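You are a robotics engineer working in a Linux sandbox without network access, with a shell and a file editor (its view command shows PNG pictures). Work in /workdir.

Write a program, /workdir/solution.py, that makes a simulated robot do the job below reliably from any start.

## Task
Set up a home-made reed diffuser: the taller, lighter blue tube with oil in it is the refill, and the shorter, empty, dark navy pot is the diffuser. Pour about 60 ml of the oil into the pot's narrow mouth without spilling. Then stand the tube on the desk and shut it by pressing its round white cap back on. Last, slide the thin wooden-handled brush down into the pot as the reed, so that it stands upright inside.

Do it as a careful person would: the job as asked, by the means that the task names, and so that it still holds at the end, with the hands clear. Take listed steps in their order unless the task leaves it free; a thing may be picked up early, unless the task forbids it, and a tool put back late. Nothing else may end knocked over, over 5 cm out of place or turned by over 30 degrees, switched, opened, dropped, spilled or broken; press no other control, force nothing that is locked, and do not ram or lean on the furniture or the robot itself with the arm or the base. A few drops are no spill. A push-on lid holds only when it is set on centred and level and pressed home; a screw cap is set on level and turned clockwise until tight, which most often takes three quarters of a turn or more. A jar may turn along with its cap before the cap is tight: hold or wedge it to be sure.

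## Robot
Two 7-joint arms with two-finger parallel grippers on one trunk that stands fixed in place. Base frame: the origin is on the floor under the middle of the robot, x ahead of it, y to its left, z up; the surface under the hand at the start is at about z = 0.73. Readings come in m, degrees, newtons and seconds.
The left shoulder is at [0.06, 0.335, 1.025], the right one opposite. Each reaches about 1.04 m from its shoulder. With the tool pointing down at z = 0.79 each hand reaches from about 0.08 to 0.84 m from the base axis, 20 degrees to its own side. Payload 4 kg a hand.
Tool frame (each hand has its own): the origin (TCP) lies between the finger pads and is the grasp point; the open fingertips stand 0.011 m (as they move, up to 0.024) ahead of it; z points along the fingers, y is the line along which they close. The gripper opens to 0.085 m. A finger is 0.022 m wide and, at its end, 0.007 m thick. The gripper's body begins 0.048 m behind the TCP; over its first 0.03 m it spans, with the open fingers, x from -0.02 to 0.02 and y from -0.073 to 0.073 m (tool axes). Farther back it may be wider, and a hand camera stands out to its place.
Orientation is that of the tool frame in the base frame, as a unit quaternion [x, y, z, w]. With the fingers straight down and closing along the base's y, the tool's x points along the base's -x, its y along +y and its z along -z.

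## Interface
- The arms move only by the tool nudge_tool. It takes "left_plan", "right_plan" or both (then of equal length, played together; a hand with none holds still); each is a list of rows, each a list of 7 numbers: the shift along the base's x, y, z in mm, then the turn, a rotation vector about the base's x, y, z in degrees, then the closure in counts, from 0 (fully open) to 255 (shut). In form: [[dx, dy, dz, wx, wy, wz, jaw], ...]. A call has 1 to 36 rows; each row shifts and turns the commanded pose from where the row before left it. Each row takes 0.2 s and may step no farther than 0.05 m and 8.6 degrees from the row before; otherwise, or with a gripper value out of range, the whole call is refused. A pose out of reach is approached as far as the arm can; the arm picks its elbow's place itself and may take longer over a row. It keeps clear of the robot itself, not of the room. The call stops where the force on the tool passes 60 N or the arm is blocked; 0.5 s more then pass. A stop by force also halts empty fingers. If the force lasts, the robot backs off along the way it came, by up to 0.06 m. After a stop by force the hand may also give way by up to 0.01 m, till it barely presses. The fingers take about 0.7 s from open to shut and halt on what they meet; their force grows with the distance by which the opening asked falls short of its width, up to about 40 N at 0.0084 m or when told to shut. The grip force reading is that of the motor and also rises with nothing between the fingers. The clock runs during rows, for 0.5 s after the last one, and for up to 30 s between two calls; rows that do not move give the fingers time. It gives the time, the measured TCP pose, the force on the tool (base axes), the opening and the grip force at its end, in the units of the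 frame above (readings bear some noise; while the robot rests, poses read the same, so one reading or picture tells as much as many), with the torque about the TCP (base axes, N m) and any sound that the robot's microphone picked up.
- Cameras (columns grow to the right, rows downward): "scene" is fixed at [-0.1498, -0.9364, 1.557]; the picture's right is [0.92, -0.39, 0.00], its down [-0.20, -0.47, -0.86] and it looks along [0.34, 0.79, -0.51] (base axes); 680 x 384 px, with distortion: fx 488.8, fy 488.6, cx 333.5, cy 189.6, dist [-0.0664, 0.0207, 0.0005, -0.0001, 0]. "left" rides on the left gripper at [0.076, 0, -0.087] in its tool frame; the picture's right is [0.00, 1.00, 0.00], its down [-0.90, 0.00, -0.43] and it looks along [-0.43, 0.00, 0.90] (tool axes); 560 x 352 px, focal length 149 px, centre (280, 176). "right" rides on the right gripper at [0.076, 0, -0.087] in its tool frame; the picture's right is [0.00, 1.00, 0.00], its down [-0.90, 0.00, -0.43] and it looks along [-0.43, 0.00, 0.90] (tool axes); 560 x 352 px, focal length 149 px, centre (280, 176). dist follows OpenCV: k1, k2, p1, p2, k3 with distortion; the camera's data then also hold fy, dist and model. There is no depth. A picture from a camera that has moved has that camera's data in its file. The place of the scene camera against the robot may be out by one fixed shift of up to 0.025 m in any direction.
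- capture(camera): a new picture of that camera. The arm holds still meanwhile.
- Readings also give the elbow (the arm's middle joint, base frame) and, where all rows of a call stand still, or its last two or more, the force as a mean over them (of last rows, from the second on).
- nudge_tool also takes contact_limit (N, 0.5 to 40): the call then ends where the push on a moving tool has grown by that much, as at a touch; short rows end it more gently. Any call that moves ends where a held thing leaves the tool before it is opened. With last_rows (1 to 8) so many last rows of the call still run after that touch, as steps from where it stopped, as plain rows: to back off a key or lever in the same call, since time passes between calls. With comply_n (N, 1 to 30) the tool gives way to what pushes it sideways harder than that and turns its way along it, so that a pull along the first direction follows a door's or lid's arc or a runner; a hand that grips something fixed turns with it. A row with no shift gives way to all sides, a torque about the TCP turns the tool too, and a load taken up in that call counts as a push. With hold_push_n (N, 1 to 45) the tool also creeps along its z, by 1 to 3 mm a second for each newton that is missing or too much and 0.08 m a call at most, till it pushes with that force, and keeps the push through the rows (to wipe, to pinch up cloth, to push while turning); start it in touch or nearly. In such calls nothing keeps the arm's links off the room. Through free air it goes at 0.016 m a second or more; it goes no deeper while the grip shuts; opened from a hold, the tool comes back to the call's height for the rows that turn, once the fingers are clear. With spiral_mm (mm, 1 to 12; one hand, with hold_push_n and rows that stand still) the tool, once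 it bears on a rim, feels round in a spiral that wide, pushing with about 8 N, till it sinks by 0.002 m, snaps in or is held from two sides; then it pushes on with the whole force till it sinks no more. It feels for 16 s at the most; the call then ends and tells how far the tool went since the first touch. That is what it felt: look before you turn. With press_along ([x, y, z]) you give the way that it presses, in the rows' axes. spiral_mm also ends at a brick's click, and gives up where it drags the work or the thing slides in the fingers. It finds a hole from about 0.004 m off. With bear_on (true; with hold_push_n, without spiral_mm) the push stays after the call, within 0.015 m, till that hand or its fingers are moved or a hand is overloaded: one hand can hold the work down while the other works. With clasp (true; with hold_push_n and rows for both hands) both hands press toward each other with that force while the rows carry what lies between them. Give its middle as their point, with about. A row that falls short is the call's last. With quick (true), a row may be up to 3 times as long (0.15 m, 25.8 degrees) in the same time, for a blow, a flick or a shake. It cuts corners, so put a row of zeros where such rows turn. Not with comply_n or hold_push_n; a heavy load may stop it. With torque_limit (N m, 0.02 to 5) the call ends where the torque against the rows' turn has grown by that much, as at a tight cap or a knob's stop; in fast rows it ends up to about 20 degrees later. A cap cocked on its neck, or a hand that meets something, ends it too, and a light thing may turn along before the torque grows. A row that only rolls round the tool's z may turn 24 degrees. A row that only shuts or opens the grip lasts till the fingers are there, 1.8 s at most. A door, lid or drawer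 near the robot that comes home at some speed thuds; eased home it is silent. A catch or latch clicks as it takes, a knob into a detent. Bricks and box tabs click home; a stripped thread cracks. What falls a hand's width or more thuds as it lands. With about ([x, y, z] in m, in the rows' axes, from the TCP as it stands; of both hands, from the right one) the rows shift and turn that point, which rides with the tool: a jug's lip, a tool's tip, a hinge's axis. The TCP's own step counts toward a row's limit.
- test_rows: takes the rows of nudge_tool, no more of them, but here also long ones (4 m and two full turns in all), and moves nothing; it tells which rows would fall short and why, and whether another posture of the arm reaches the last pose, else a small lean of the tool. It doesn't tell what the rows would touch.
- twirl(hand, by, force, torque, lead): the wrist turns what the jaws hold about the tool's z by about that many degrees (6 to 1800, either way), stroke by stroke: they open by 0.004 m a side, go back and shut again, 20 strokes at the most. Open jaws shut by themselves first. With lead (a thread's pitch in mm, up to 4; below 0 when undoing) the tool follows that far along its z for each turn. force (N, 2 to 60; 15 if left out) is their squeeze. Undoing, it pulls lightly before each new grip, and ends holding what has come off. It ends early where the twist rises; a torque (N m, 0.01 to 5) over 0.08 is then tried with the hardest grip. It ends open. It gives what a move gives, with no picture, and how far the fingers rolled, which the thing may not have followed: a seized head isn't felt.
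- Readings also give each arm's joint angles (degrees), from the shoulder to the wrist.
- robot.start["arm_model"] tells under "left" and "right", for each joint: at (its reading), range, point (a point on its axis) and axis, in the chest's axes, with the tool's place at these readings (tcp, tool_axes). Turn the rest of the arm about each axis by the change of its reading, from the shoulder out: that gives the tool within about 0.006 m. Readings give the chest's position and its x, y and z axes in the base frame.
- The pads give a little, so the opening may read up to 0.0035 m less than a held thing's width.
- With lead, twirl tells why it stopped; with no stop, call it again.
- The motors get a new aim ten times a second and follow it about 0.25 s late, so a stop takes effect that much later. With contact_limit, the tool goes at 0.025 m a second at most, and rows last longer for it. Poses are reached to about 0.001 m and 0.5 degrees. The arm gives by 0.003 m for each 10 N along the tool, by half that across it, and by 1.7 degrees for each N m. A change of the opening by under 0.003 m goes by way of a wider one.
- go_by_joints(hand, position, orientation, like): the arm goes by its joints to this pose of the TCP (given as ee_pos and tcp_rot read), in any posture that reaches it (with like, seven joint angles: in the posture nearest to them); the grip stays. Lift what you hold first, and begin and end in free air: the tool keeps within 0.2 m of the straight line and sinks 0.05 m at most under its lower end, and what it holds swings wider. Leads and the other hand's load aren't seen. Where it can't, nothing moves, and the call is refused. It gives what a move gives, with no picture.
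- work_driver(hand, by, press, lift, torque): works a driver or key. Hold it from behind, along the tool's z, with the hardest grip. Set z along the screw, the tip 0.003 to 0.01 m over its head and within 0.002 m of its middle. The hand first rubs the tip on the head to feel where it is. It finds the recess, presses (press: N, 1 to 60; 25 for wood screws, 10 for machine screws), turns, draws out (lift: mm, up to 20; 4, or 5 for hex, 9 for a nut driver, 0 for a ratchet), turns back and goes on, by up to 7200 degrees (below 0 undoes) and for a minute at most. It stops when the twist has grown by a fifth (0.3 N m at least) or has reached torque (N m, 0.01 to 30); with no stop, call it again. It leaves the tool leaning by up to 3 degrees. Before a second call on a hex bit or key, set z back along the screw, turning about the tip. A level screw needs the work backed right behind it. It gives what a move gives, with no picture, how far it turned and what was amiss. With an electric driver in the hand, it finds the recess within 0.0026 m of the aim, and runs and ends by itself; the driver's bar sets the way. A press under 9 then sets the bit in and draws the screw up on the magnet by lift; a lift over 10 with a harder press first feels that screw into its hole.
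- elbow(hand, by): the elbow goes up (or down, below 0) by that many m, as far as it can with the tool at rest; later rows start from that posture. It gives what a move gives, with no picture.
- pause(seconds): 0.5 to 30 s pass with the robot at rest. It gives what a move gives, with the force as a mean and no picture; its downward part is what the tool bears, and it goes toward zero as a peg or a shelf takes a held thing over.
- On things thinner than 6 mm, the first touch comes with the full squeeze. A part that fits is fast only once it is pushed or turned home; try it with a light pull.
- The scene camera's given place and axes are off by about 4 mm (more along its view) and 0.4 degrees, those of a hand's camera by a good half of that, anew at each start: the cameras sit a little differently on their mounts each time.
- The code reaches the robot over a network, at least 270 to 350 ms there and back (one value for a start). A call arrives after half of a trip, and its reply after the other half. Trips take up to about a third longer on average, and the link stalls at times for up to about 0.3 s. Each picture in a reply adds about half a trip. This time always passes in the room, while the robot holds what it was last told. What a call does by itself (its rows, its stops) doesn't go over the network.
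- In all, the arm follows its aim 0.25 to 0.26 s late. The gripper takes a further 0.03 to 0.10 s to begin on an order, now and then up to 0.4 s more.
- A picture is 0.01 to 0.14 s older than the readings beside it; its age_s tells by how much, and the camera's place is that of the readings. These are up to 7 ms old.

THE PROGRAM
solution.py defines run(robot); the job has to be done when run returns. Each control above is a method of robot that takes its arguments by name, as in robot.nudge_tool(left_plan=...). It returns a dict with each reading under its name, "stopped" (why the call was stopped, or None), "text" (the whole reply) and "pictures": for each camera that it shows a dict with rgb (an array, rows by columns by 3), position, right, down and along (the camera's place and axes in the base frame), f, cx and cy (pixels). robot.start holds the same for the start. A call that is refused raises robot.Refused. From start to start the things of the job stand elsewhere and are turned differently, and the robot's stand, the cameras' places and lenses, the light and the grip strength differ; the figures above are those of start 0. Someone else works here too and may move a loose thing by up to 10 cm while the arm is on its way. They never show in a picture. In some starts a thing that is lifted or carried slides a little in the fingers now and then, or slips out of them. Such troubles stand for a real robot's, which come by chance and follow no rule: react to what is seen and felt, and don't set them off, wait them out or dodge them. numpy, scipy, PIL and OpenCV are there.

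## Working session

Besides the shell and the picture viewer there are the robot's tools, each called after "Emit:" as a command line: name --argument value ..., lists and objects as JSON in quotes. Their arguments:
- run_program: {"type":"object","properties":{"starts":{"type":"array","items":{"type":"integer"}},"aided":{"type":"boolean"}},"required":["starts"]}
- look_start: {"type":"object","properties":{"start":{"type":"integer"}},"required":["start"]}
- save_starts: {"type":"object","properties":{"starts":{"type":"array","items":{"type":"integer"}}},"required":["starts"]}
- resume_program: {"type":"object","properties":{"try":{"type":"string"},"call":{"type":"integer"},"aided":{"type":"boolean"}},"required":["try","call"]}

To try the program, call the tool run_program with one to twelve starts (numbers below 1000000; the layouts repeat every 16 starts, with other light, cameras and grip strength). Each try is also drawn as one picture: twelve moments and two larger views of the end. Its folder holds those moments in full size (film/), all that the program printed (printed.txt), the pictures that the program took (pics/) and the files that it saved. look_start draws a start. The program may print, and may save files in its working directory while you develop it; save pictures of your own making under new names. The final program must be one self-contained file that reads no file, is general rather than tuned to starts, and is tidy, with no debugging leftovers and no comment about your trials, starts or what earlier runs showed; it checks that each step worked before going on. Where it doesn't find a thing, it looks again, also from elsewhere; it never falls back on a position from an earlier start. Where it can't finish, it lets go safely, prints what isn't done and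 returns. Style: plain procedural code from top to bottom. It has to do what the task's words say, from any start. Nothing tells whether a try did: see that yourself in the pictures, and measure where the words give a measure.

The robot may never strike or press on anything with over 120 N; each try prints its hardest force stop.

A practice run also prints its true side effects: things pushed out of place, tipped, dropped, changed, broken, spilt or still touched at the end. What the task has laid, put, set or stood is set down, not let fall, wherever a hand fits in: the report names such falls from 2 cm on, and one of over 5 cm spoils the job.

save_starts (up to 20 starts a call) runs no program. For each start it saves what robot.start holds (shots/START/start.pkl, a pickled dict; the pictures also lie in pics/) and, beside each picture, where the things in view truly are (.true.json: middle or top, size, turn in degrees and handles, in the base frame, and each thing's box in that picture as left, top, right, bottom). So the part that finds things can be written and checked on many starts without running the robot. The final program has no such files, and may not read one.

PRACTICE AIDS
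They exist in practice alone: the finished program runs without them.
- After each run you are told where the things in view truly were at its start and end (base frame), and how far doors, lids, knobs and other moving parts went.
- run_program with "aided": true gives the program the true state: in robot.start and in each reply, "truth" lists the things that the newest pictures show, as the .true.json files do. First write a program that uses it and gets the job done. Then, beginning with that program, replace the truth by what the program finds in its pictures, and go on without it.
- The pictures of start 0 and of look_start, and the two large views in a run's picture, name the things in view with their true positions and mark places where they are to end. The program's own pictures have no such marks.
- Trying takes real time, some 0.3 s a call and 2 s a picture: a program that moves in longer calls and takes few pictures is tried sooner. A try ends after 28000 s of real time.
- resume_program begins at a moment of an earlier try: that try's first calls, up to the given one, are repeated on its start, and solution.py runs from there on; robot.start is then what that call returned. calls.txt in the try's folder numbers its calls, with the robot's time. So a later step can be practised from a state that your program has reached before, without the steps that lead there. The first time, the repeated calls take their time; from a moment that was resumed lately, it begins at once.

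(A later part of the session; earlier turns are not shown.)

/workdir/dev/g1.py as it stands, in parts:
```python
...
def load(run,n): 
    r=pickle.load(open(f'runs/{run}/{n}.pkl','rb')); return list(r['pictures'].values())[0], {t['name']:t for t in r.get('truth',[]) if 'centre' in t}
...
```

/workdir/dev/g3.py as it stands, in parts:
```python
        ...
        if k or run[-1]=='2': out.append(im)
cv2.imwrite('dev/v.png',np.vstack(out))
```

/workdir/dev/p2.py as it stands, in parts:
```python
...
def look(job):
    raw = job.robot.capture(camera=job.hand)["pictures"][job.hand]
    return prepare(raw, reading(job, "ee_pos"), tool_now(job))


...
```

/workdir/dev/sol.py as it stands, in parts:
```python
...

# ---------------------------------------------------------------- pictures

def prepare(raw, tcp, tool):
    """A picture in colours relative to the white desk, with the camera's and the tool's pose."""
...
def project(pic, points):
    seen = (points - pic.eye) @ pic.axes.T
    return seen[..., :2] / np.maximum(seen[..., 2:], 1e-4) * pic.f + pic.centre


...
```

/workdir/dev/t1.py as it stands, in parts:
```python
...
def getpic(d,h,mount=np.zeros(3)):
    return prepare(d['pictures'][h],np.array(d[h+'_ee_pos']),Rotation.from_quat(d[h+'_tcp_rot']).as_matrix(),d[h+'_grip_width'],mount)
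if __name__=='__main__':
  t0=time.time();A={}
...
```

```bash
cd /workdir; cut -c1-190 runs/013_start2/log.txt | head -170
```

```text
  c1 t9 go_by l [ 450.   199.3 1099.7    0.    90.2] w85.2 F [0.8, 0.4, 0.7] q [18, 14, 0, 81, 0, 86, -18]  
  pic 1
  c3 t19 go_by r [ 450.2 -199.5 1100.1    0.2   90.2] w85.3 F [0.0, -0.2, 1.3] q [18, 14, 0, 81, 0, 86, -18]  
  pic 2
     search tube [441.  -58.5] [] 0.96 TRUE [0.437, -0.057, 0.797] tilt 0
     search pot [489.5 194.5] [] 0.88 TRUE [0.485, 0.196, 0.785] tilt 0
     search cap [ 404.5 -150. ] [] 0.49 TRUE [0.4, -0.15, 0.741] tilt 0
     search brush [ 454.5 -222. ] [90.] 0.89 TRUE [0.45, -0.222, 0.734] tilt 89
  WAY 2.27 (room 0.55) right [-56.2  47.5 -87.8 105.1 -10.9  46.6  77.2] {'heading': 90.0, 'toward': 90.0} cpu 0.9
  WAY 2.31 (room 1.26) left [  89.3   52.2   38.6   49.2   28.6  101.8 -101.5] {'heading': 45.0, 'toward': 67.5} cpu 0.9
  c5 t27 go_by l [ 400.   580.5 1100.     0.    90.1] w85.2 F [-0.7, 0.2, 0.1] q [-36, 15, 1, 79, 0, 86, 37]  
  c6 t33 go_by r [ 440.9 -106.5 1100.3   89.8   30. ] w85.3 F [0.0, -0.1, 0.5] q [-56, 48, -88, 105, -10, 46, 76]  
   test_rows every row is in reach
  c8 t36 nudge r [ 441.2 -105.7  925.3   90.    29.9] w85.3 F [-0.2, 0.1, 0.7] q [-49, 65, -73, 117, 0, 27, 88]  
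  pic 3
     search tube [438. -55.] [] 0.90 TRUE [0.437, -0.057, 0.797] tilt 0
     fit0 pic3 [ 0.4  0.8 -0.7  0. ] sup 0.68 cpu 0.1
     top tube [437.2 -54.6 864.3] TRUE [0.437, -0.057, 0.797] tilt 0
  c10 t42 nudge r [ 437.9 -102.7  830.2   90.    29.8] w85.3 F [0.6, 0.8, -0.4] q [-46, 76, -64, 118, 7, 19, 93]  
  pic 4
     fit1 pic4 [-1.  -0.4  1.5 -0. ] sup 0.97 cpu 0.1
     top tube [437.6 -55.6 865.8] TRUE [0.437, -0.057, 0.797] tilt 0
  c12 t47 nudge r [436.7 -55.7 802.8  90.1  30.3] w85.3 F [0.3, 0.6, -0.7] q [-38, 79, -62, 118, 8, 10, 92]  
  pic 5
     fit2 pic5 [ 0.2  0.2 -0.3 -0. ] sup 0.98 cpu 0.1
     top tube [437.5 -55.4 865.5] TRUE [0.437, -0.057, 0.797] tilt 0
  c14 t49 nudge r [436.9 -55.8 803.   90.1  30.3] w48.1 F [0.05, -0.1, -0.04] q [-38, 79, -62, 118, 8, 10, 92]  
  pic 6
     fit3 pic6 [-0.   0.1 -0.1 -0.2] sup 1.00 cpu 0.1
     load tube [ 54.1   0.5 -31.1] pitch 30.5 sunk 0.1 tilt -0.2 at [437.4 -55.4 865.4] TRUE [0.437, -0.057, 0.797] tilt 0
     fit4 pic6 [-0.   0.  50.1  0. ] sup 0.99 cpu 0.0
     OIL tube 151.82585406688108
  c16 t52 nudge r [437.1 -55.1 850.6  90.1  30.3] w48.1 F [-0.6, -0.8, -2.2] q [-39, 73, -66, 119, 5, 13, 88]  
  pic 7
     fit5 pic7 [-0.2 -0.  -0.2 -0. ] sup 0.99 cpu 0.1
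     load tube [ 53.8   0.5 -31.2] pitch 30.5 sunk 0.2 tilt -0.2 at [437.6 -54.9 912.8] TRUE [0.437, -0.057, 0.845] tilt 0
  c18 t61 nudge r [488.3 114.2 848.9  90.   30.4] w48.1 F [0.0, 0.6, -2.5] q [-13, 73, -63, 102, 2, 7, 80]  
  pic 8
     fit6 pic8 [ 0.  -0.2  0.  -0. ] sup 0.99 cpu 0.1
     load tube [ 53.8   0.7 -31.2] pitch 30.5 sunk 0.2 tilt -0.1 at [488.9 114.5 911.1] TRUE [0.488, 0.113, 0.843] tilt 0
     fit7 pic8 [ 1.8  7.9  6.4 -0. ] sup 0.50 cpu 0.1
!!!! While pouring the oil and standing the tube on the desk, the pot is not where it was.
  c20 t70 nudge r [437.8 -56.5 849.7  90.   30.3] w48.1 F [0.9, -0.4, -1.3] q [-39, 72, -65, 119, 0, 14, 93]  
  c21 t76 nudge r [437.9 -55.9 803.3  90.   30.7] w48.1 F [-0.3, -0.1, -0.9] q [-38, 78, -61, 118, 4, 11, 95]  STOP stopped in row 27 (right hand): the force on the tool changed by as much a
  c22 t78 nudge r [437.9 -56.  803.3  90.1  30.6] w85.2 F [-0.05, 0.12, 0.06] q [-38, 78, -61, 118, 4, 11, 95]  
  c23 t80 nudge r [ 437.9 -104.2  830.9   90.    31. ] w85.2 F [0.1, -0.2, 0.3] q [-46, 74, -63, 118, 4, 19, 95]  
  c24 t84 nudge r [ 438.8 -103.8 1101.4   90.    31.1] w85.2 F [0.2, 0.3, 0.2] q [-56, 46, -88, 105, -12, 47, 77]  
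  c25 t85 nudge r [ 438.8 -103.9 1101.    90.    31. ] w85.2 F [-0.05, -0.25, 0.15] q [-56, 46, -87, 105, -12, 47, 77]  
  c26 t91 go_by r [ 450.  -199.7 1100.4    0.1   90. ] w85.2 F [-0.4, 0.1, -0.2] q [17, 14, -1, 81, 0, 86, -18]  
  pic 9
  c28 t95 go_by l [ 449.7  200.1 1100.2   -0.1   90.2] w85.2 F [0.2, 0.3, -0.1] q [18, 14, 0, 81, 0, 86, -18]  
  pic 10
     search tube [442.  -58.5] [] 0.95 TRUE [0.437, -0.058, 0.797] tilt 0
     search pot [489.5 195. ] [] 0.88 TRUE [0.485, 0.196, 0.785] tilt 0
     search cap [ 404. -150.] [] 0.49 TRUE [0.4, -0.15, 0.741] tilt 0
     search brush [ 454.  -222.5] [90.] 0.87 TRUE [0.45, -0.222, 0.734] tilt 89
  WAY 2.27 (room 0.56) right [-56.1  47.6 -87.7 105.  -10.7  46.7  77.1] {'heading': 90.0, 'toward': 90.0} cpu 0.8
  WAY 2.29 (room 1.24) left [  89.2   52.3   38.6   49.1   28.6  101.8 -101.5] {'heading': 45.0, 'toward': 67.5} cpu 0.8
  c30 t102 go_by l [ 400.2  579.8 1100.2    0.    90.2] w85.2 F [0.3, 1.0, 0.5] q [-35, 15, 1, 79, 0, 86, 37]  
  c31 t108 go_by r [ 442.1 -106.  1099.5   89.8   29.9] w85.2 F [-0.2, -1.1, -0.1] q [-56, 48, -88, 105, -10, 46, 77]  
   test_rows every row is in reach
  c33 t111 nudge r [ 442.6 -106.   926.2   90.    29.8] w85.2 F [-0.1, -0.1, 0.9] q [-49, 65, -73, 117, 0, 27, 88]  
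  pic 11
     search tube [437.5 -57.5] [] 0.92 TRUE [0.437, -0.058, 0.797] tilt 0
     fit8 pic11 [ 2.4 -0.1 -0.6 -0. ] sup 0.64 cpu 0.1
     top tube [437.6 -55.1 864.4] TRUE [0.437, -0.058, 0.797] tilt 0
  c35 t117 nudge r [ 436.9 -103.9  830.4   90.    30.2] w85.2 F [0.5, -0.1, 0.2] q [-46, 76, -64, 118, 6, 19, 93]  
  pic 12
     fit9 pic12 [-1.1 -0.3  1.2 -0. ] sup 0.97 cpu 0.1
     top tube [437.9 -56.2 865.6] TRUE [0.437, -0.058, 0.797] tilt 0
  c37 t122 nudge r [437.4 -55.5 802.   90.   30.3] w85.2 F [-0.2, -0.1, 0.3] q [-38, 79, -62, 118, 8, 10, 92]  
  pic 13
     fit10 pic13 [ 0.1  0.  -0.2 -0. ] sup 0.99 cpu 0.1
     top tube [437.9 -56.1 865.5] TRUE [0.437, -0.058, 0.797] tilt 0
  c39 t123 nudge r [438.5 -56.4 803.3  90.   29.9] w85.2 F [0.1, -0.1, 0.1] q [-39, 79, -62, 118, 8, 11, 92]  
  c40 t125 nudge r [438.1 -56.3 803.4  90.   29.9] w48.2 F [-0.13, 0.04, -0.01] q [-39, 79, -62, 118, 8, 11, 92]  
  pic 14
     fit11 pic14 [ 0.3 -0.9  0.1 -0.1] sup 0.98 cpu 0.2
     load tube [ 54.2   0.9 -30.5] pitch 30.0 sunk -0.1 tilt -0.1 at [438.8 -55.8 865.6] TRUE [0.438, -0.058, 0.798] tilt 0
  c42 t129 nudge r [437.7 -55.6 850.3  90.2  29.9] w48.2 F [-0.5, 0.6, -2.2] q [-40, 74, -66, 118, 5, 14, 88]  
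  pic 15
     fit12 pic15 [ 5.1 -0.  16.6 -7.8] sup 0.51 cpu 0.2
     load tube [ 71.1   0.9 -34.4] pitch 37.8 sunk -16.6 tilt -7.9 at [439.1 -50.  929.1] TRUE [0.437, -0.056, 0.799] tilt 0
  c44 t131 nudge r [443.4 -39.5 849.4  90.3  30.5] w47.5 F [0.0, 0.8, 0.0] q [-36, 73, -66, 117, 5, 13, 88]  STOP stopped in row 4 (right hand): the force on the tool changed by as much as w
!!!! While pouring the oil and standing the tube on the desk, the hand met something on its way.
  c45 t132 nudge r [443.  -40.  849.6  90.3  31.3] w47.5 F [0.4, 0.3, 1.0] q [-36, 72, -65, 117, 5, 13, 87]  STOP stopped in row 2 (right hand): the force on the tool changed by as much as w
!!!! While getting clear, the hand met something on its way.
  c46 t134 nudge r [443.  -39.8 848.5  90.4  31.4] w85.1 F [-0.05, -0.09, 0.14] q [-36, 72, -65, 117, 5, 12, 87]  
  c47 t136 nudge r [443.8 -86.6 877.6  90.2  31.4] w85.1 F [0.4, -0.2, 0.5] q [-44, 69, -68, 117, 4, 21, 87]  
  c48 t140 nudge r [ 444.3  -87.1 1100.4   90.4   31.4] w85.1 F [-1.1, -0.1, 0.8] q [-53, 47, -88, 104, -9, 45, 74]  
  c49 t141 nudge r [ 444.5  -87.  1100.    90.4   31.4] w85.1 F [-0.11, -0.04, -0.22] q [-53, 47, -88, 104, -9, 45, 74]  
  c50 t147 go_by r [ 450.  -199.9 1100.6    0.1   90.1] w85.1 F [0.1, -0.5, -0.5] q [18, 14, 0, 81, 0, 86, -18]  
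  pic 16
  c52 t151 go_by l [ 449.9  200.  1100.    -0.1   90.1] w85.2 F [-0.3, -0.3, 0.6] q [18, 14, -1, 81, 0, 86, -18]  
  pic 17
     search tube [447.5 -47.5] [] 0.93 TRUE [0.443, -0.046, 0.797] tilt 0
     search pot [489.5 194.5] [] 0.88 TRUE [0.485, 0.196, 0.785] tilt 0
     search cap [ 405. -152.] [] 0.58 TRUE [0.4, -0.15, 0.741] tilt 0
     search brush [ 454.  -221.5] [90.] 0.87 TRUE [0.45, -0.222, 0.734] tilt 89
  WAY 2.32 (room 1.31) left [  89.3   50.8   38.7   52.4   29.2   99.7 -102. ] {'heading': 45.0, 'toward': 67.5} cpu 0.7
  WAY 2.34 (room 0.63) right [-53.9  47.8 -87.3 104.2 -10.   45.6  75.9] {'heading': 90.0, 'toward': 90.0} cpu 0.7
  c54 t157 go_by r [ 400.3 -580.3 1099.9    0.1   90.1] w85.1 F [-0.4, -0.3, -0.5] q [-36, 15, 0, 79, 0, 86, 37]  
  c55 t163 go_by l [ 413.5  -81.3 1099.9   44.9   30. ] w85.2 F [0.0, -0.8, 1.2] q [89, 51, 38, 52, 29, 100, -102]  
   test_rows every row is in reach
  c57 t166 nudge l [414.2 -82.2 924.4  44.9  29.9] w85.2 F [0.6, 0.3, 0.3] q [90, 61, 36, 65, 25, 84, -118]  
  pic 18
     search tube [441.5 -48.5] [] 0.85 TRUE [0.443, -0.046, 0.797] tilt 0
     fit13 pic18 [2.5 0.5 3.3 0. ] sup 0.70 cpu 0.1
     top tube [442.9 -46.4 868.3] TRUE [0.443, -0.046, 0.797] tilt 0
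  c59 t172 nudge l [409.4 -79.3 831.4  45.3  30. ] w85.2 F [-0.4, -0.1, -0.7] q [90, 70, 34, 66, 22, 79, -124]  
  pic 19
     fit14 pic19 [-0.5  0.5  0.4 -0. ] sup 0.96 cpu 0.1
     top tube [442.2 -46.4 868.7] TRUE [0.443, -0.046, 0.797] tilt 0
  c61 t176 nudge l [441.8 -45.7 802.6  44.8  29.9] w85.2 F [-0.4, -1.3, 1.3] q [88, 70, 35, 72, 23, 70, -125]  
  pic 20
     fit15 pic20 [ 0.1  0.2  0.1 -0. ] sup 0.99 cpu 0.1
     top tube [442.2 -46.2 868.9] TRUE [0.443, -0.046, 0.797] tilt 0
  c63 t179 nudge l [441.9 -46.1 802.9  44.8  29.9] w48.0 F [0.02, -0.03, -0.01] q [88, 70, 35, 72, 23, 70, -125]  
  pic 21
     fit16 pic21 [ 0.2  1.1 -0.  -0.2] sup 0.99 cpu 0.2
     load tube [ 57.3  -0.8 -32.6] pitch 30.1 sunk 0.0 tilt -0.2 at [441.6 -45.2 868.9] TRUE [0.443, -0.045, 0.798] tilt 0
  c65 t182 nudge l [441.9 -45.9 849.7  44.7  29.9] w48.0 F [1.0, -0.6, -1.4] q [88, 66, 36, 73, 24, 72, -122]  
  pic 22
     fit17 pic22 [-0.2  0.  -0.4  0.1] sup 0.99 cpu 0.1
     load tube [ 56.9  -0.8 -32.5] pitch 30.0 sunk 0.4 tilt -0.1 at [441.3 -45.  915.3] TRUE [0.443, -0.045, 0.844] tilt 0
  c67 t190 nudge l [458.9 119.7 847.5  67.7  30.2] w48.0 F [0.1, -0.2, -2.1] q [78, 63, 39, 86, 18, 70, -127]  
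  pic 23
     fit18 pic23 [ 0.   0.1 -0.1 -0. ] sup 0.96 cpu 0.2
     load tube [ 56.8  -0.9 -32.4] pitch 30.0 sunk 0.5 tilt 0.2 at [458.3 120.5 912.9] TRUE [0.459, 0.121, 0.842] tilt 0
     fit19 pic23 [14.2  6.4  1.2  0. ] sup 0.43 cpu 0.1
!!!! While pouring the oil and standing the tube on the desk, the pot is not where it was.
  c69 t199 nudge l [442.6 -46.4 849.1  45.   30. ] w48.0 F [0.4, -0.5, -1.3] q [89, 66, 36, 73, 23, 73, -122]  
  c70 t205 nudge l [443.  -46.  802.9  44.6  29.9] w48.0 F [-0.5, 0.2, 0.9] q [88, 71, 36, 72, 22, 70, -124]  STOP stopped in row 27 (left hand): the force on the tool changed by as much as 
  c71 t207 nudge l [443.  -46.  802.9  44.6  29.9] w85.2 F [-0.21, 0.16, 0.02] q [88, 71, 36, 72, 22, 70, -124]  
  c72 t209 nudge l [408.3 -78.7 830.6  44.5  30. ] w85.2 F [-0.1, -0.4, 0.1] q [91, 70, 35, 67, 21, 77, -123]  
  c73 t212 nudge l [ 408.7  -79.6 1099.5   44.6   29.9] w85.2 F [0.1, 0.8, -0.6] q [91, 50, 40, 54, 29, 99, -102]  
  c74 t214 nudge l [ 408.5  -79.6 1099.1   44.5   29.9] w85.2 F [0.15, -0.04, -0.09] q [91, 50, 40, 54, 29, 99, -102]  
  c75 t219 go_by l [ 449.6  199.8 1100.5    0.1   90. ] w85.2 F [-0.1, -0.4, 0.2] q [20, 13, 2, 81, -1, 86, -18]  
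  pic 24
  c77 t223 go_by r [ 449.9 -199.6 1099.9    0.1   90.1] w85.1 F [-0.1, 0.3, 0.3] q [18, 14, -1, 81, 0, 86, -18]  
  pic 25
     search tube [448.5 -47.5] [] 0.95 TRUE [0.444, -0.045, 0.797] tilt 0
     search pot [490. 195.] [] 0.88 TRUE [0.485, 0.196, 0.785] tilt 0
     search cap [ 406.5 -152. ] [] 0.59 TRUE [0.4, -0.15, 0.741] tilt 0
     search brush [ 454.5 -222.5] [90.4] 0.83 TRUE [0.45, -0.222, 0.734] tilt 89
  WAY 2.36 (room 0.65) right [-53.7  47.9 -87.3 104.   -9.8  45.7  75.8] {'heading': 90.0, 'toward': 90.0} cpu 0.8
  WAY 2.41 (room 1.39) left [  89.2   50.8   38.7   52.3   29.2   99.7 -102. ] {'heading': 45.0, 'toward': 67.5} cpu 0.8
  c79 t230 go_by l [ 399.6  580.3 1099.6    0.1   90. ] w85.2 F [0.1, -1.1, -0.6] q [-36, 15, 1, 79, 0, 86, 37]  
  c80 t236 go_by r [ 448.   -94.7 1099.8   89.9   30.2] w85.1 F [-0.1, 1.1, -0.3] q [-54, 48, -87, 104, -10, 46, 76]  
   test_rows every row is in reach
  c82 t239 nudge r [448.  -94.6 925.2  89.9  29.7] w85.1 F [0.3, 0.0, 0.1] q [-47, 65, -73, 116, 0, 26, 87]  
  pic 26
     search tube [444.  -45.5] [] 0.90 TRUE [0.444, -0.045, 0.797] tilt 0
     fit20 pic26 [ 2.6  0.2 -0.4  0. ] sup 0.63 cpu 0.1
     top tube [443.8 -42.9 864.6] TRUE [0.444, -0.045, 0.797] tilt 0
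  c84 t245 nudge r [445.  -91.3 830.4  89.8  29.8] w85.1 F [-0.1, -0.7, -0.8] q [-44, 76, -64, 117, 7, 18, 92]  
  pic 27
     fit21 pic27 [-1.1 -0.4  0.9 -0. ] sup 0.95 cpu 0.1
     top tube [444.2 -44.  865.5] TRUE [0.444, -0.045, 0.797] tilt 0
  c86 t250 nudge r [444.3 -45.2 802.9  90.4  30. ] w85.1 F [1.2, 0.1, 1.0] q [-36, 79, -62, 116, 8, 11, 91]  
  pic 28
     fit22 pic28 [ 0.3  0.1 -0.2 -0. ] sup 0.99 cpu 0.1
     top tube [444.1 -43.7 865.3] TRUE [0.444, -0.045, 0.797] tilt 0
  c88 t252 nudge r [444.1 -43.8 803.1  89.9  30.5] w85.1 F [0.1, -0.2, -0.9] q [-36, 79, -62, 117, 7, 10, 91]  
  c89 t253 nudge r [444.4 -43.5 803.2  89.9  30.5] w48.1 F [-0.16, -0.25, 0.21] q [-36, 79, -62, 117, 7, 10, 91]  
  pic 29
     fit23 pic29 [ 0.2 -0.9  0.2 -0.2] sup 0.99 cpu 0.1
     load tube [ 53.7   0.8 -31.6] pitch 30.7 sunk -0.2 tilt -0.2 at [445.1 -43.5 865.5] TRUE [0.444, -0.045, 0.797] tilt 0
  c91 t256 nudge r [444.2 -42.6 850.4  89.9  30.2] w48.1 F [0.3, 0.0, -2.2] q [-37, 73, -66, 117, 5, 13, 87]  
  pic 30
```

```bash
cd /workdir; cat > dev/ov.py <<'E'
import sys,pickle; sys.path.insert(0,'dev')
from sol import *
np.set_printoptions(precision=1,suppress=True,linewidth=200)
def lp(run,n):
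    r=pickle.load(open(f'runs/{run}/{n if isinstance(n,str) else "s%d"%n}.pkl','rb'));h=r['hand'];d=r['now']
    p=prepare(r['pictures'][h],np.array(d[h+'_ee_pos']),Rotation.from_quat(d[h+'_tcp_rot']).as_matrix());p.raw=r['pictures'][h]['rgb'];p.T={t['name']:t for t in r.get('truth') or [] if 'centre' in t};p.now=d;p.hand=h;return p
def tile(p,uv,label,size=380,half=None):
    c=(uv.min(0)+uv.max(0))/2;h=half or int(max(np.ptp(uv,axis=0).max()*.8,40));k=size/(2*h)
    M=np.array([[k,0,size/2-k*c[0]],[0,k,size/2-k*c[1]]]);im=cv2.warpAffine((255*(p.raw[...,::-1]/255)**.7).astype(np.uint8),M,(size,size),flags=cv2.INTER_CUBIC)
    for u in uv: cv2.circle(im,tuple(np.round(M@[*u,1]).astype(int)),1,(0,0,255),-1)
    cv2.putText(im,label,(3,14),0,.5,(0,200,0),2);return im
def sheet(T,cols=4):
    T=T+[T[0]*0]*(-len(T)%cols);cv2.imwrite('dev/v.png',np.vstack([np.hstack(T[i:i+cols]) for i in range(0,len(T),cols)]))
def drawn(p,o,origin,axes,v): return project(p,origin+(v[:3]+o[0]@Rotation.from_rotvec([0,v[3],0],degrees=True).as_matrix().T)@axes.T)
if __name__=='__main__':
    T=[]
    for a in sys.argv[1:]:
        if '_' in a: run=a;F=pickle.load(open(f'runs/{run}/fits.pkl','rb'));continue
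        if a[0]=='p': T.append(tile(lp(run,int(a[1:])),np.array([[280.,190]]),f'{run} {a}',half=110));continue
        n,o,origin,axes,lee,(v,s)=F[int(a)];p=lp(run,n);T.append(tile(p,drawn(p,o,origin,axes,v),f'{run} fit{a} pic{n} {s:.2f}'))
    sheet(T)
E
grep -n -A75 "pic 30" runs/013_start2/log.txt | grep -v " pic [0-9]*$" | cut -d' ' -f2- | sed 's/ q \[.*\] / /' | cut -c1-140; grep -A55 "pitch': " runs/013_start2/log.txt | grep -v " pic [0-9]*$"| sed 's/ q \[.*\] / /' | cut -c1-140
```

```text
    fit24 pic30 [-0.1  0.  -0.5  0. ] sup 0.99 cpu 0.1
    load tube [ 53.3   0.8 -31.4] pitch 30.7 sunk 0.5 tilt -0.5 at [445.1 -43.  912.2] TRUE [0.444, -0.044, 0.844] tilt 0
 c93 t264 nudge r [489.6 113.1 849.2  89.8  30.7] w48.1 F [0.7, 0.4, -1.8]  
    fit25 pic31 [-1.7  0.3 -3.  -0.6] sup 0.97 cpu 0.2
    load tube [ 49.8   0.5 -31.3] pitch 31.2 sunk 3.5 tilt -0.6 at [489.9 111.6 908.1] TRUE [0.49, 0.11, 0.84] tilt 0
    fit26 pic31 [-3.5  4.4  5.3  0. ] sup 0.61 cpu 0.1
    top pot [485.6 191.5 845.3] TRUE [0.485, 0.196, 0.785] tilt 0
 c95 t270 nudge r [485.5 135.2 858.4  90.3  67. ] w48.1 F [0.0, -0.7, -2.5]  
    fit27 pic32 [-1.9  0.1 -1.9 -1.7] sup 0.97 cpu 0.2
    load tube [ 47.2   0.3 -32. ] pitch 32.9 sunk 5.4 tilt 34.1 at [485.6 166.2 906.3] TRUE [0.485, 0.126, 0.85] tilt 34
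    fit28 pic32 [ 6.2  0.2 -4.5 -0. ] sup 0.72 cpu 0.1
    top pot [485.4 197.7 840.8] TRUE [0.485, 0.196, 0.785] tilt 0
 c97 t277 nudge r [484.5 139.4 851.9  89.6  73.2] w48.1 F [-0.2, 0.3, -1.5]  
    fit29 pic33 [ 0.4 -0.1 -0.1 -0. ] sup 0.95 cpu 0.2
    load tube [ 47.4   0.4 -31.6] pitch 32.9 sunk 5.4 tilt 40.4 at [485.3 175.6 895.8] TRUE [0.484, 0.13, 0.845] tilt 40
    fit30 pic33 [ 0.1 -0.2 -0.7  0. ] sup 0.72 cpu 0.1
    top pot [485.6 197.8 840.1] TRUE [0.485, 0.196, 0.785] tilt 0
 c99 t283 nudge r [486.1 134.2 851.6  90.   91.4] w48.1 F [-0.1, 0.5, -2.6]  
    fit31 pic34 [-0.   0.2  0.1 -0. ] sup 0.93 cpu 0.1
    load tube [ 47.5   0.2 -31.7] pitch 32.9 sunk 5.3 tilt 58.5 at [486.1 182.4 882.2] TRUE [0.486, 0.123, 0.848] tilt 59
    fit32 pic34 [ 0.1  0.1 -0.1 -0. ] sup 0.79 cpu 0.0
    top pot [485.5 197.9 840. ] TRUE [0.485, 0.196, 0.785] tilt 0
 c101 t289 nudge r [484.2 131.5 856.4  90.4  99.3] w48.1 F [0.2, -0.3, -1.7]  
    fit33 pic35 [-0.4 -0.7  0.7  0.1] sup 0.95 cpu 0.1
    load tube [ 47.9   0.9 -32.4] pitch 32.8 sunk 4.6 tilt 66.5 at [484.8 184.  880.6] TRUE [0.484, 0.12, 0.855] tilt 67
    fit34 pic35 [ 0.2 -0.4 -0.3 -0. ] sup 0.83 cpu 0.1
    top pot [485.9 198.1 839.7] TRUE [0.485, 0.196, 0.785] tilt 0
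 c103 t295 nudge r [486.  132.4 859.8  89.9 104.3] w48.1 F [0.2, -0.4, -0.1]  
    fit35 pic36 [ 0.1  0.5 -0.7 -0.5] sup 0.94 cpu 0.2
    load tube [ 47.3   0.4 -31.9] pitch 33.3 sunk 5.3 tilt 71.0 at [486.4 186.2 879. ] TRUE [0.486, 0.12, 0.859] tilt 72
    fit36 pic36 [-0.2  0.4  0.  -0. ] sup 0.90 cpu 0.1
    top pot [485.5 197.8 839.7] TRUE [0.485, 0.196, 0.785] tilt 0
 c105 t297 nudge r [483.8 133.  859.7  89.8 105. ] w48.1 F [-0.3, -0.2, -2.6]  
 c106 t302 pause r [483.8 133.  859.8  89.8 105. ] w48.1 F [0.11, 0.06, -1.29]  
    fit37 pic37 [-0.1 -0.3  0.4  0.1] sup 0.94 cpu 0.2
    load tube [ 47.6   0.7 -32.2] pitch 33.2 sunk 4.9 tilt 71.7 at [484.6 187.3 878.7] TRUE [0.484, 0.121, 0.859] tilt 72
 c108 t307 nudge r [484.8 141.1 853.5  90.   68.6] w48.1 F [-0.1, -0.1, -1.0]  
 c109 t310 pause r [484.9 141.  853.2  90.   68.7] w48.1 F [0.09, -0.04, -1.35]  
    fit38 pic38 [ 0.2 -0.1  0.6 -0. ] sup 0.71 cpu 0.1
    top pot [485.6 198.  840.3] TRUE [0.485, 0.196, 0.785] tilt 0
    fit39 pic38 [-0.   0.  -9.4  0. ] sup 0.95 cpu 0.0
    OIL pot 59.8066297029201
 c111 t314 nudge r [484.8 118.2 853.9  90.   33.6] w48.1 F [-0.2, -0.5, -1.4]  
    fit40 pic39 [-1.8 -0.  -1.8 -1.7] sup 0.96 cpu 0.1
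    load tube [ 45.1   0.7 -32.8] pitch 35.0 sunk 6.7 tilt -1.4 at [485.5 115.9 909.6] TRUE [0.485, 0.116, 0.842] tilt 1
    fit41 pic39 [ 0.  -0.   7.3 -0. ] sup 0.88 cpu 0.0
    OIL tube 92.59845526930073
 c113 t321 nudge r [441.6 -19.6 850.5  90.   35. ] w48.1 F [0.0, -0.1, -2.2]  
 c114 t326 nudge r [442.  -19.3 816.2  90.   35. ] w47.5 F [0.1, -0.8, -0.3]  STOP stopped in row 21 (right hand): the force on the tool cha
    fit42 pic40 [-4.8  0.1 -5.8 -2.1] sup 0.99 cpu 0.1
    load tube [ 37.6   0.6 -33.4] pitch 37.1 sunk 12.5 tilt -2.1 at [442.7 -25.1 866.1] TRUE [0.442, -0.025, 0.798] tilt 2
    fit43 pic40 [ 0.  0.  4. -0.] sup 0.98 cpu 0.0
    OIL tube 87.94678263308587
 c116 t329 nudge r [442.  -19.2 816.2  90.   35. ] w85.2 F [-0.04, 0.23, -0.1]  
 c117 t331 nudge r [441.2 -64.6 846.7  90.   34.7] w85.2 F [-0.6, -0.4, -0.3]  
 c118 t334 nudge r [ 440.7  -64.5 1101.5   89.9   34.8] w85.2 F [-0.5, -0.1, 0.6]  
 c119 t336 nudge r [ 440.7  -64.6 1101.7   90.    34.8] w85.2 F [0.2, -0.17, -0.16]  
 c120 t341 go_by r [ 450.  -199.6 1100.2    0.1   89.8] w85.2 F [-0.2, -0.9, 0.5]  
 c122 t345 go_by l [ 449.9  199.9 1100.2    0.1   90. ] w85.2 F [-0.1, 0.7, 0.2]  
    search tube [446.5 -24. ] [] 0.97 TRUE [0.442, -0.022, 0.797] tilt 0
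    search pot [489.5 194. ] [] 0.69 TRUE [0.485, 0.196, 0.785] tilt 0
    search cap [ 404. -153.] [] 0.89 TRUE [0.4, -0.15, 0.741] tilt 0
    search brush [ 454. -222.] [90.] 0.85 TRUE [0.45, -0.222, 0.734] tilt 89
  WAY 0.61 (room 0.20) right [ 22.8  10.3  -5.2  85.1   0.9  84.6 -28. ] {'heading': 0.0, 'pitch': 90.0} cpu 0.5
  WAY 0.69 (room 0.22) right [ 19.1  10.5  -9.8  85.    1.8  84.7 151.1] {'heading': -180.0, 'pitch': 90.0} cpu 0.5
  c124 t352 go_by l [ 399.9  580.4 1099.8    0.1   90. ] w85.2 F [-0.4, 0.4, -0.9]  
  c125 t353 go_by r [ 403.3 -152.7 1100.7    0.2   89.7] w85.2 F [1.1, 0.0, 0.3]  
   test_rows every row is in reach
  c127 t355 nudge r [ 403.7 -153.2 1100.5    0.1   89.9] w75.5 F [-0.11, -0.27, 0.03]  
  c128 t358 nudge r [ 404.  -152.6  924.8    0.2   90.2] w75.5 F [-0.1, -0.4, -0.7]  
     search cap [ 404.  -150.5] [] 1.00 TRUE [0.4, -0.15, 0.741] tilt 0
  c130 t364 nudge r [ 404.  -151.2  810.4   -0.5   89.9] w75.5 F [-0.1, 0.0, -0.1]  
     search cap [ 406. -152.] [] 0.70 TRUE [0.4, -0.15, 0.741] tilt 0
     fit44 pic44 [-4.5  2.2 -1.6 -0. ] sup 0.98 cpu 0.1
     top cap [ 401.5 -149.8  750.4] TRUE [0.4, -0.15, 0.741] tilt 0
  c132 t369 nudge r [ 401.3 -149.6  756.3    0.1   89.9] w75.5 F [-0.4, -0.5, -0.7]  
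  c133 t370 nudge r [ 402.  -148.8  754.1    0.1   90.3] w74.8 F [0.5, 0.2, 0.2]  
  c134 t371 nudge r [ 402.  -150.4  755.5    0.1   89.9] w75.1 F [0.3, 0.2, -0.1]  
  c135 t373 nudge r [ 401.9 -150.4  755.4    0.1   89.9] w55.6 F [0.02, 0.15, 0.07]  
     fit45 pic45 [-1.   0.1 -1.3  0.8] sup 0.90 cpu 0.1
     load cap [-1.4 -0.7  6.3] pitch 89.0 sunk 1.3 tilt 0.8 at [ 400.5 -149.7  749.1] TRUE [0.4, -0.15, 0.741] tilt 0
  c137 t375 nudge r [ 401.6 -149.8  785.9   -0.3   89.7] w55.6 F [0.5, 0.5, 0.5]  
     fit46 pic46 [ 0.3 -0.2  0.  -0.9] sup 0.91 cpu 0.1
     load cap [-1.2 -0.5  6.2] pitch 89.9 sunk -0.0 tilt -0.3 at [ 400.5 -149.3  779.7] TRUE [0.4, -0.15, 0.771] tilt 1
  c139 t378 nudge r [ 401.1 -149.2  925.5    0.1   90.5] w55.2 F [0.6, -0.6, 0.7]  
  c140 t380 nudge r [370.2 -24.9 923.5   0.2  90.1] w55.2 F [0.3, 0.5, -0.3]  
     fit47 pic47 [-1.1  0.4  3.7  0.2] sup 0.91 cpu 0.1
     load cap [-2.2 -0.9  2.5] pitch 89.7 sunk -3.7 tilt 0.4 at [367.9 -24.  921. ] TRUE [0.368, -0.024, 0.913] tilt 0
     fit48 pic47 [-3.1  1.8 -0.5  0. ] sup 1.00 cpu 0.1
     top tube [443.4 -22.2 864.5] TRUE [0.442, -0.022, 0.797] tilt 0
  c142 t383 nudge r [445.8 -22.1 909.2  -0.3  89.2] w55.2 F [-0.2, 0.1, -0.4]  
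     fit49 pic48 [ 0.8 -0.2 -0.1  0.6] sup 0.91 cpu 0.1
     load cap [-1.5 -0.7  2.6] pitch 89.1 sunk -3.7 tilt 0.1 at [444.4 -21.3 906.6] TRUE [0.444, -0.022, 0.898] tilt 1
  c144 t385 nudge r [444.6 -22.8 894.1   0.2  89.2] w55.2 F [0.5, -1.2, 0.3]  
  c145 t387 nudge r [445.3 -23.9 891.7   0.2  89.2] w55.2 F [0.6, -0.4, 0.5]  
  c146 t388 nudge r [444.3 -22.8 893.   -0.3  89.2] w55.2 F [0.1, 0.0, -0.3]  
  c147 t389 nudge r [445.8 -23.2 891.7   0.2  88.9] w55.2 F [-0.6, 0.0, 0.1]  
  c148 t390 nudge r [445.  -22.2 892.9  -0.3  89.2] w55.2 F [0.4, -0.4, 1.3]  
  c149 t392 nudge r [444.4 -24.2 891.6   0.2  88.9] w55.2 F [-0.1, 0.4, -0.6]  
  c150 t396 nudge r [444.  -22.5 880.3   0.1  89. ] w55.2 F [-0.9, 0.2, 0.6]  STOP stopped in row 17 (right hand): the force on the tool cha
  c151 t399 nudge r [445.1 -21.3 878.9  -0.3  89. ] w55.2 F [-2.03, -2.2, 17.59] snap 
  c152 t401 nudge r [445.3 -21.  878.9  -0.3  89.1] w75.2 F [0.04, 0.11, 0.15]  
  c153 t403 nudge r [443.1 -23.1 922.5  -0.3  89.1] w75.2 F [0.0, -0.3, 0.1]  
!!!! While capping the tube, the arm fell short of its aim.
  c154 t406 nudge r [ 443.2  -21.3 1099.5   -0.3   89.4] w74.6 F [-0.1, 0.1, -0.5]  
  c155 t408 nudge r [ 442.8  -21.  1099.7   -0.3   89.4] w85.4 F [-0.05, -0.09, 0.16]  
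  c156 t410 go_by r [ 450.  -200.5 1100.3   -0.1   90. ] w85.4 F [0.3, 0.6, 0.4]  
  c158 t414 go_by l [ 450.   199.5 1100.2    0.1   90. ] w85.2 F [-0.3, 0.0, 0.2]  
     search tube [450.5 -29.5] [] 0.28 TRUE [0.443, -0.021, 0.797] tilt 0
     search pot [490. 194.] [] 0.70 TRUE [0.485, 0.196, 0.785] tilt 0
     search brush [ 455.  -221.5] [89.6] 0.87 TRUE [0.45, -0.222, 0.734] tilt 89
  c160 t418 go_by l [ 519.8  360.1 1100.    40.2   90.1] w85.2 F [0.1, -0.2, 0.6]  
```

```bash
cd /workdir; grep "^\[" runs/009_start10/printed.txt; sed -n '148,154p' runs/013_start2/calls.txt | cut -c1-400; python dev/ov.py 013_start2 0 7 19 26 28 32 36 39 41 43 12 44 45 47 48 49
```

```text
[0, 0, 0] 3 14.2 [ 0.8  0.8 -0.8] [-0.11 -0.12 -0.01]
[0.1, 0, 0] 0 15.3 [ 0.7  0.8 -0.8] [-0.14 -0.07 -0.07]
[0.1, 0, 0] 0 16.3 [ 0.6  0.8 -0.8] [-0.07 -0.09  0.11]
[0, 0.5, 0] 0 17.3 [-0.6  0.9 -0.8] [-0.07 -0.09  0.11]
[0, -0.5, 0] 0 18.3 [-0.5  1.3 -0.8] [-0.07 -0.09  0.11]
[1, 0, 0] 0 19.4 [-0.2  0.7 -0.8] [-0.07 -0.09  0.11]
[-1, 0, 0] 0 20.4 [-0.3  0.4 -0.7] [-0.14 -0.07 -0.07]
[0, 0, -5] 0 21.4 [-0.4  1.4 -1.1] [-0.14 -0.01  0.15]
[0, 0, 0] 3 23.0 [-0.3  1.3 -0.9] [-0.11 -0.12 -0.01]
[0, 0, -5] 4 24.8 [-1.3  1.2 -0.5] [-0.11 -0.12 -0.01]
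[0, 0, -5] 4 26.7 [-1.2  0.9 -0.7] [-0.11 -0.12 -0.01]
[0, 0, -5] 0 27.7 [-0.7  0.9 -0. ] [-0.11 -0.12 -0.01]
[20, 0, 0] 0 28.7 [-0.5  1.3 -0. ] [-0.14 -0.01  0.15]
[0, 0, 0] 3 30.3 [-0.4  1.   0.2] [-0.11 -0.12 -0.01]
[-20, 0, 0] 4 32.1 [-1.7  1.  -0. ] [-0.11 -0.12 -0.01]
148 390.2 s nudge_tool
149 391.6 s nudge_tool
150 396.0 s nudge_tool
151 399.2 s nudge_tool
152 401.2 s nudge_tool
153 403.4 s nudge_tool
154 406.1 s nudge_tool
```

View /workdir/dev/v.png

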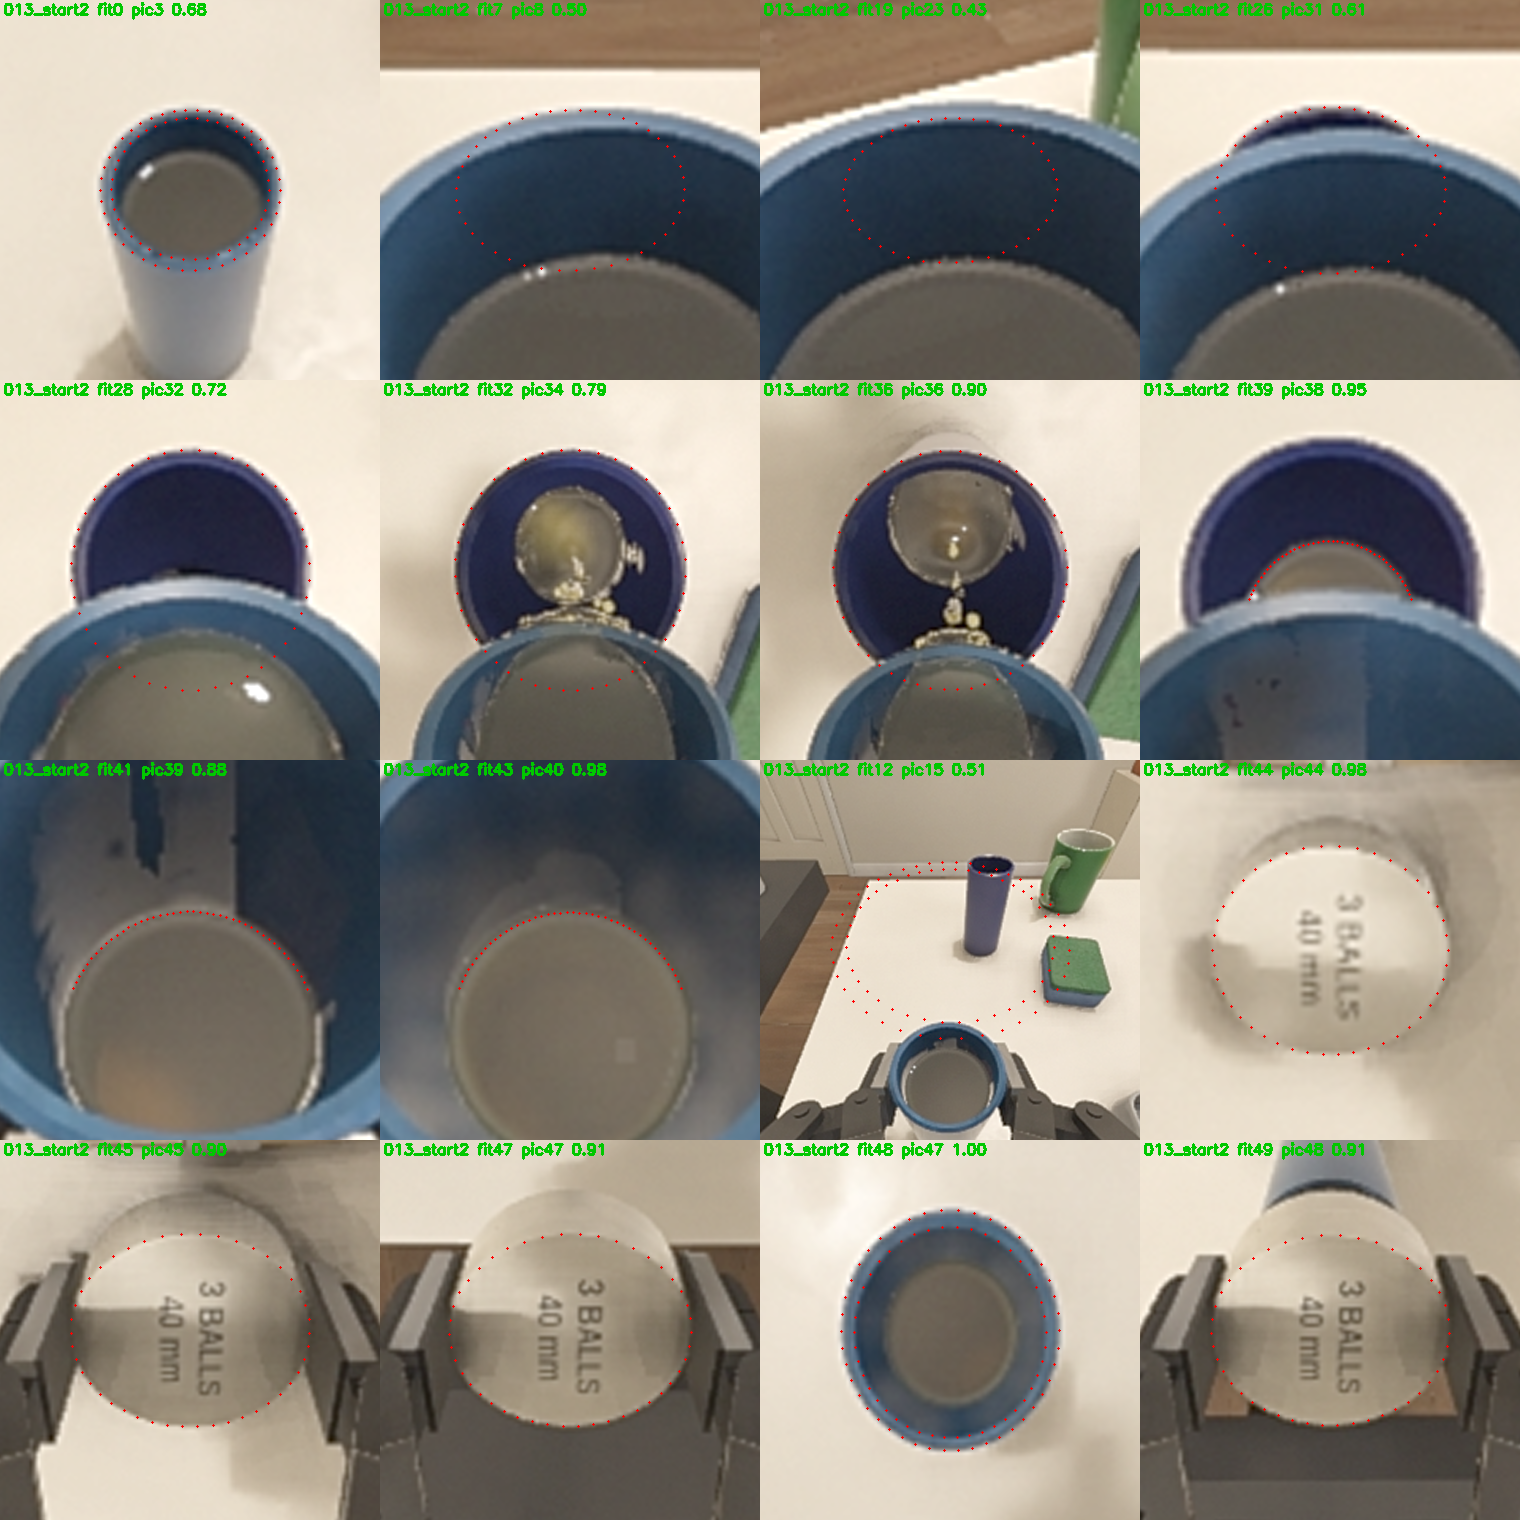

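```bash
cd /workdir
grep -h "search cap\|search pot" runs/013_start{0,5}/log.txt | head -30; python - <<'E'
import sys; sys.path.insert(0,'dev')
from ov import *
cv2.imwrite('dev/v.png',np.vstack([np.hstack([lp(r,n).raw[...,::-1] for n in (1,2)]) for r in ('013_start2','013_start0','013_start5')]))
E
grep -B8 -A3 "slid too far\|met something" runs/013_start{0,5}/log.txt | cut -d- -f2- | sed 's/ q \[.*\] / /' | cut -c1-150
```

```text
     search pot [305. 353.] [] 0.90 TRUE [0.303, 0.355, 0.785] tilt 0
     search cap [ 352.5 -151.5] [] 0.89 TRUE [0.35, -0.15, 0.741] tilt 0
     search pot [305.5 354. ] [] 0.90 TRUE [0.303, 0.355, 0.785] tilt 0
     search cap [ 352.5 -151.5] [] 0.92 TRUE [0.35, -0.15, 0.741] tilt 0
     search pot [306. 353.] [] 0.91 TRUE [0.303, 0.355, 0.785] tilt 0
     search cap [ 352.  -151.5] [] 0.91 TRUE [0.35, -0.15, 0.741] tilt 0
     search pot [304.5 354. ] [] 0.90 TRUE [0.303, 0.355, 0.785] tilt 0
     search cap [ 352.  -151.5] [] 0.92 TRUE [0.35, -0.15, 0.741] tilt 0
     search pot [305. 354.] [] 0.90 TRUE [0.303, 0.355, 0.785] tilt 0
     search cap [ 353.  -151.5] [] 0.92 TRUE [0.35, -0.15, 0.741] tilt 0
     search pot [306. 353.] [] 0.90 TRUE [0.303, 0.355, 0.785] tilt 0
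     search cap [ 352. -152.] [] 0.91 TRUE [0.35, -0.15, 0.741] tilt 0
     search pot [305.  353.5] [] 0.90 TRUE [0.303, 0.355, 0.785] tilt 0
     search cap [ 353.  -151.5] [] 0.92 TRUE [0.35, -0.15, 0.741] tilt 0
     search pot [523.  20.] [] 0.73 TRUE [0.52, 0.017, 0.785] tilt 0
     search cap [ 351.  -146.5] [] 0.56 TRUE [0.35, -0.15, 0.741] tilt 0
     search pot [524.  19.] [] 0.73 TRUE [0.52, 0.017, 0.785] tilt 0
     search cap [ 350.  -149.5] [] 0.64 TRUE [0.35, -0.15, 0.741] tilt 0
     search pot [526.  24.] [] 0.58 TRUE [0.52, 0.017, 0.785] tilt 0
     search cap [ 353.  -147.5] [] 0.89 TRUE [0.35, -0.15, 0.741] tilt 0
     search pot [524.5  18.5] [] 0.57 TRUE [0.52, 0.017, 0.785] tilt 0
     search cap [ 353.  -147.5] [] 0.89 TRUE [0.35, -0.15, 0.741] tilt 0
     search pot [525.5  24. ] [] 0.59 TRUE [0.52, 0.017, 0.785] tilt 0
     search cap [ 352.5 -147.5] [] 0.88 TRUE [0.35, -0.15, 0.741] tilt 0
     search pot [525.5  24. ] [] 0.58 TRUE [0.52, 0.017, 0.785] tilt 0
     search cap [ 353.  -147.5] [] 0.88 TRUE [0.35, -0.15, 0.741] tilt 0
     search pot [525.   18.5] [] 0.62 TRUE [0.52, 0.017, 0.785] tilt 0
     search cap [ 353. -148.] [] 0.88 TRUE [0.35, -0.15, 0.741] tilt 0
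  pic 46
     fit39 pic46 [ 0.1 -0.2  0.1 -0. ] sup 0.95 cpu 0.2
     load tube [ 55.4   0.4 -31.6] pitch 30.1 sunk -0.1 tilt -0.0 at [437.1 -72.8 866.7] TRUE [0.438, -0.071, 0.797] tilt 0
  c143 t532 nudge l [437.  -73.6 849.8  44.7  30.2] w48.1 F [0.3, 0.3, -2.9]  
  pic 47
     fit40 pic47 [-0.2  0.2 -0.7 -0.1] sup 0.96 cpu 0.2
     load tube [ 54.7   0.2 -31.4] pitch 30.2 sunk 0.7 tilt 0.0 at [437.4 -73.4 912.9] TRUE [0.439, -0.072, 0.844] tilt 0
  c145 t538 nudge l [404.5  14.8 851.1  56.7  30.2] w48.1 F [0.1, -0.2, 0.1]  STOP stopped in row 12 (left hand): the force on the tool changed by as 
runs/013_start0/log.txt:!!!! While pouring the oil and standing the tube on the desk, the hand met something on its way.
  c146 t540 nudge l [408.6   0.3 851.   55.4  30.2] w48.1 F [0.2, -0.2, 1.2]  STOP stopped in row 3 (left hand): the force on the tool changed by as m
runs/013_start0/log.txt:!!!! While getting clear, the hand met something on its way.
  c147 t542 nudge l [408.5   0.2 849.8  55.5  30.2] w85.2 F [-0.01, 0.05, -0.03]  
  c148 t544 nudge l [381.7 -38.6 877.6  55.5  30.3] w85.2 F [0.0, -0.4, 0.0]  
  c149 t547 nudge l [ 382.2  -38.5 1100.    55.4   30.2] w85.2 F [0.2, -0.5, -0.3]  
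-
     load tube [ 54.1  -0.7 -30.8] pitch 29.9 sunk 0.0 tilt 0.1 at [418.  -42.8 864.9] TRUE [0.417, -0.044, 0.797] tilt 0
  c44 t120 nudge l [418.  -42.5 851.5  45.1  30. ] w47.8 F [0.0, 0.0, -2.2]  
  pic 15
     fit12 pic15 [ -0.   -1.6 -16.5   4.1] sup 0.70 cpu 0.2
     load tube [ 39.8   0.9 -22.6] pitch 25.8 sunk 16.5 tilt 4.2 at [419.  -43.  897.2] TRUE [0.419, -0.042, 0.825] tilt 0
  c46 t124 nudge l [469.3 -35.2 864.8  44.9  26. ] w47.8 F [-0.5, 0.3, -2.2]  
  pic 16
     fit13 pic16 [ 2.   1.2 -3.8 -4.1] sup 0.90 cpu 0.1
runs/013_start5/log.txt:!!!! While pouring the oil and standing the tube on the desk, the tube has slid too far in the fingers.
  c48 t129 nudge l [469.1 -35.6 830.6  44.9  27.5] w47.8 F [-0.4, 0.0, -2.0]  
  c49 t132 nudge l [469.3 -34.7 824.7  44.9  28.7] w47.8 F [-0.1, 0.2, 0.2]  STOP stopped in row 8 (left hand): the force on the tool changed by as mu
  c50 t134 nudge l [469.4 -34.7 824.7  44.9  28.7] w85.3 F [0.06, -0.05, -0.03]  
```

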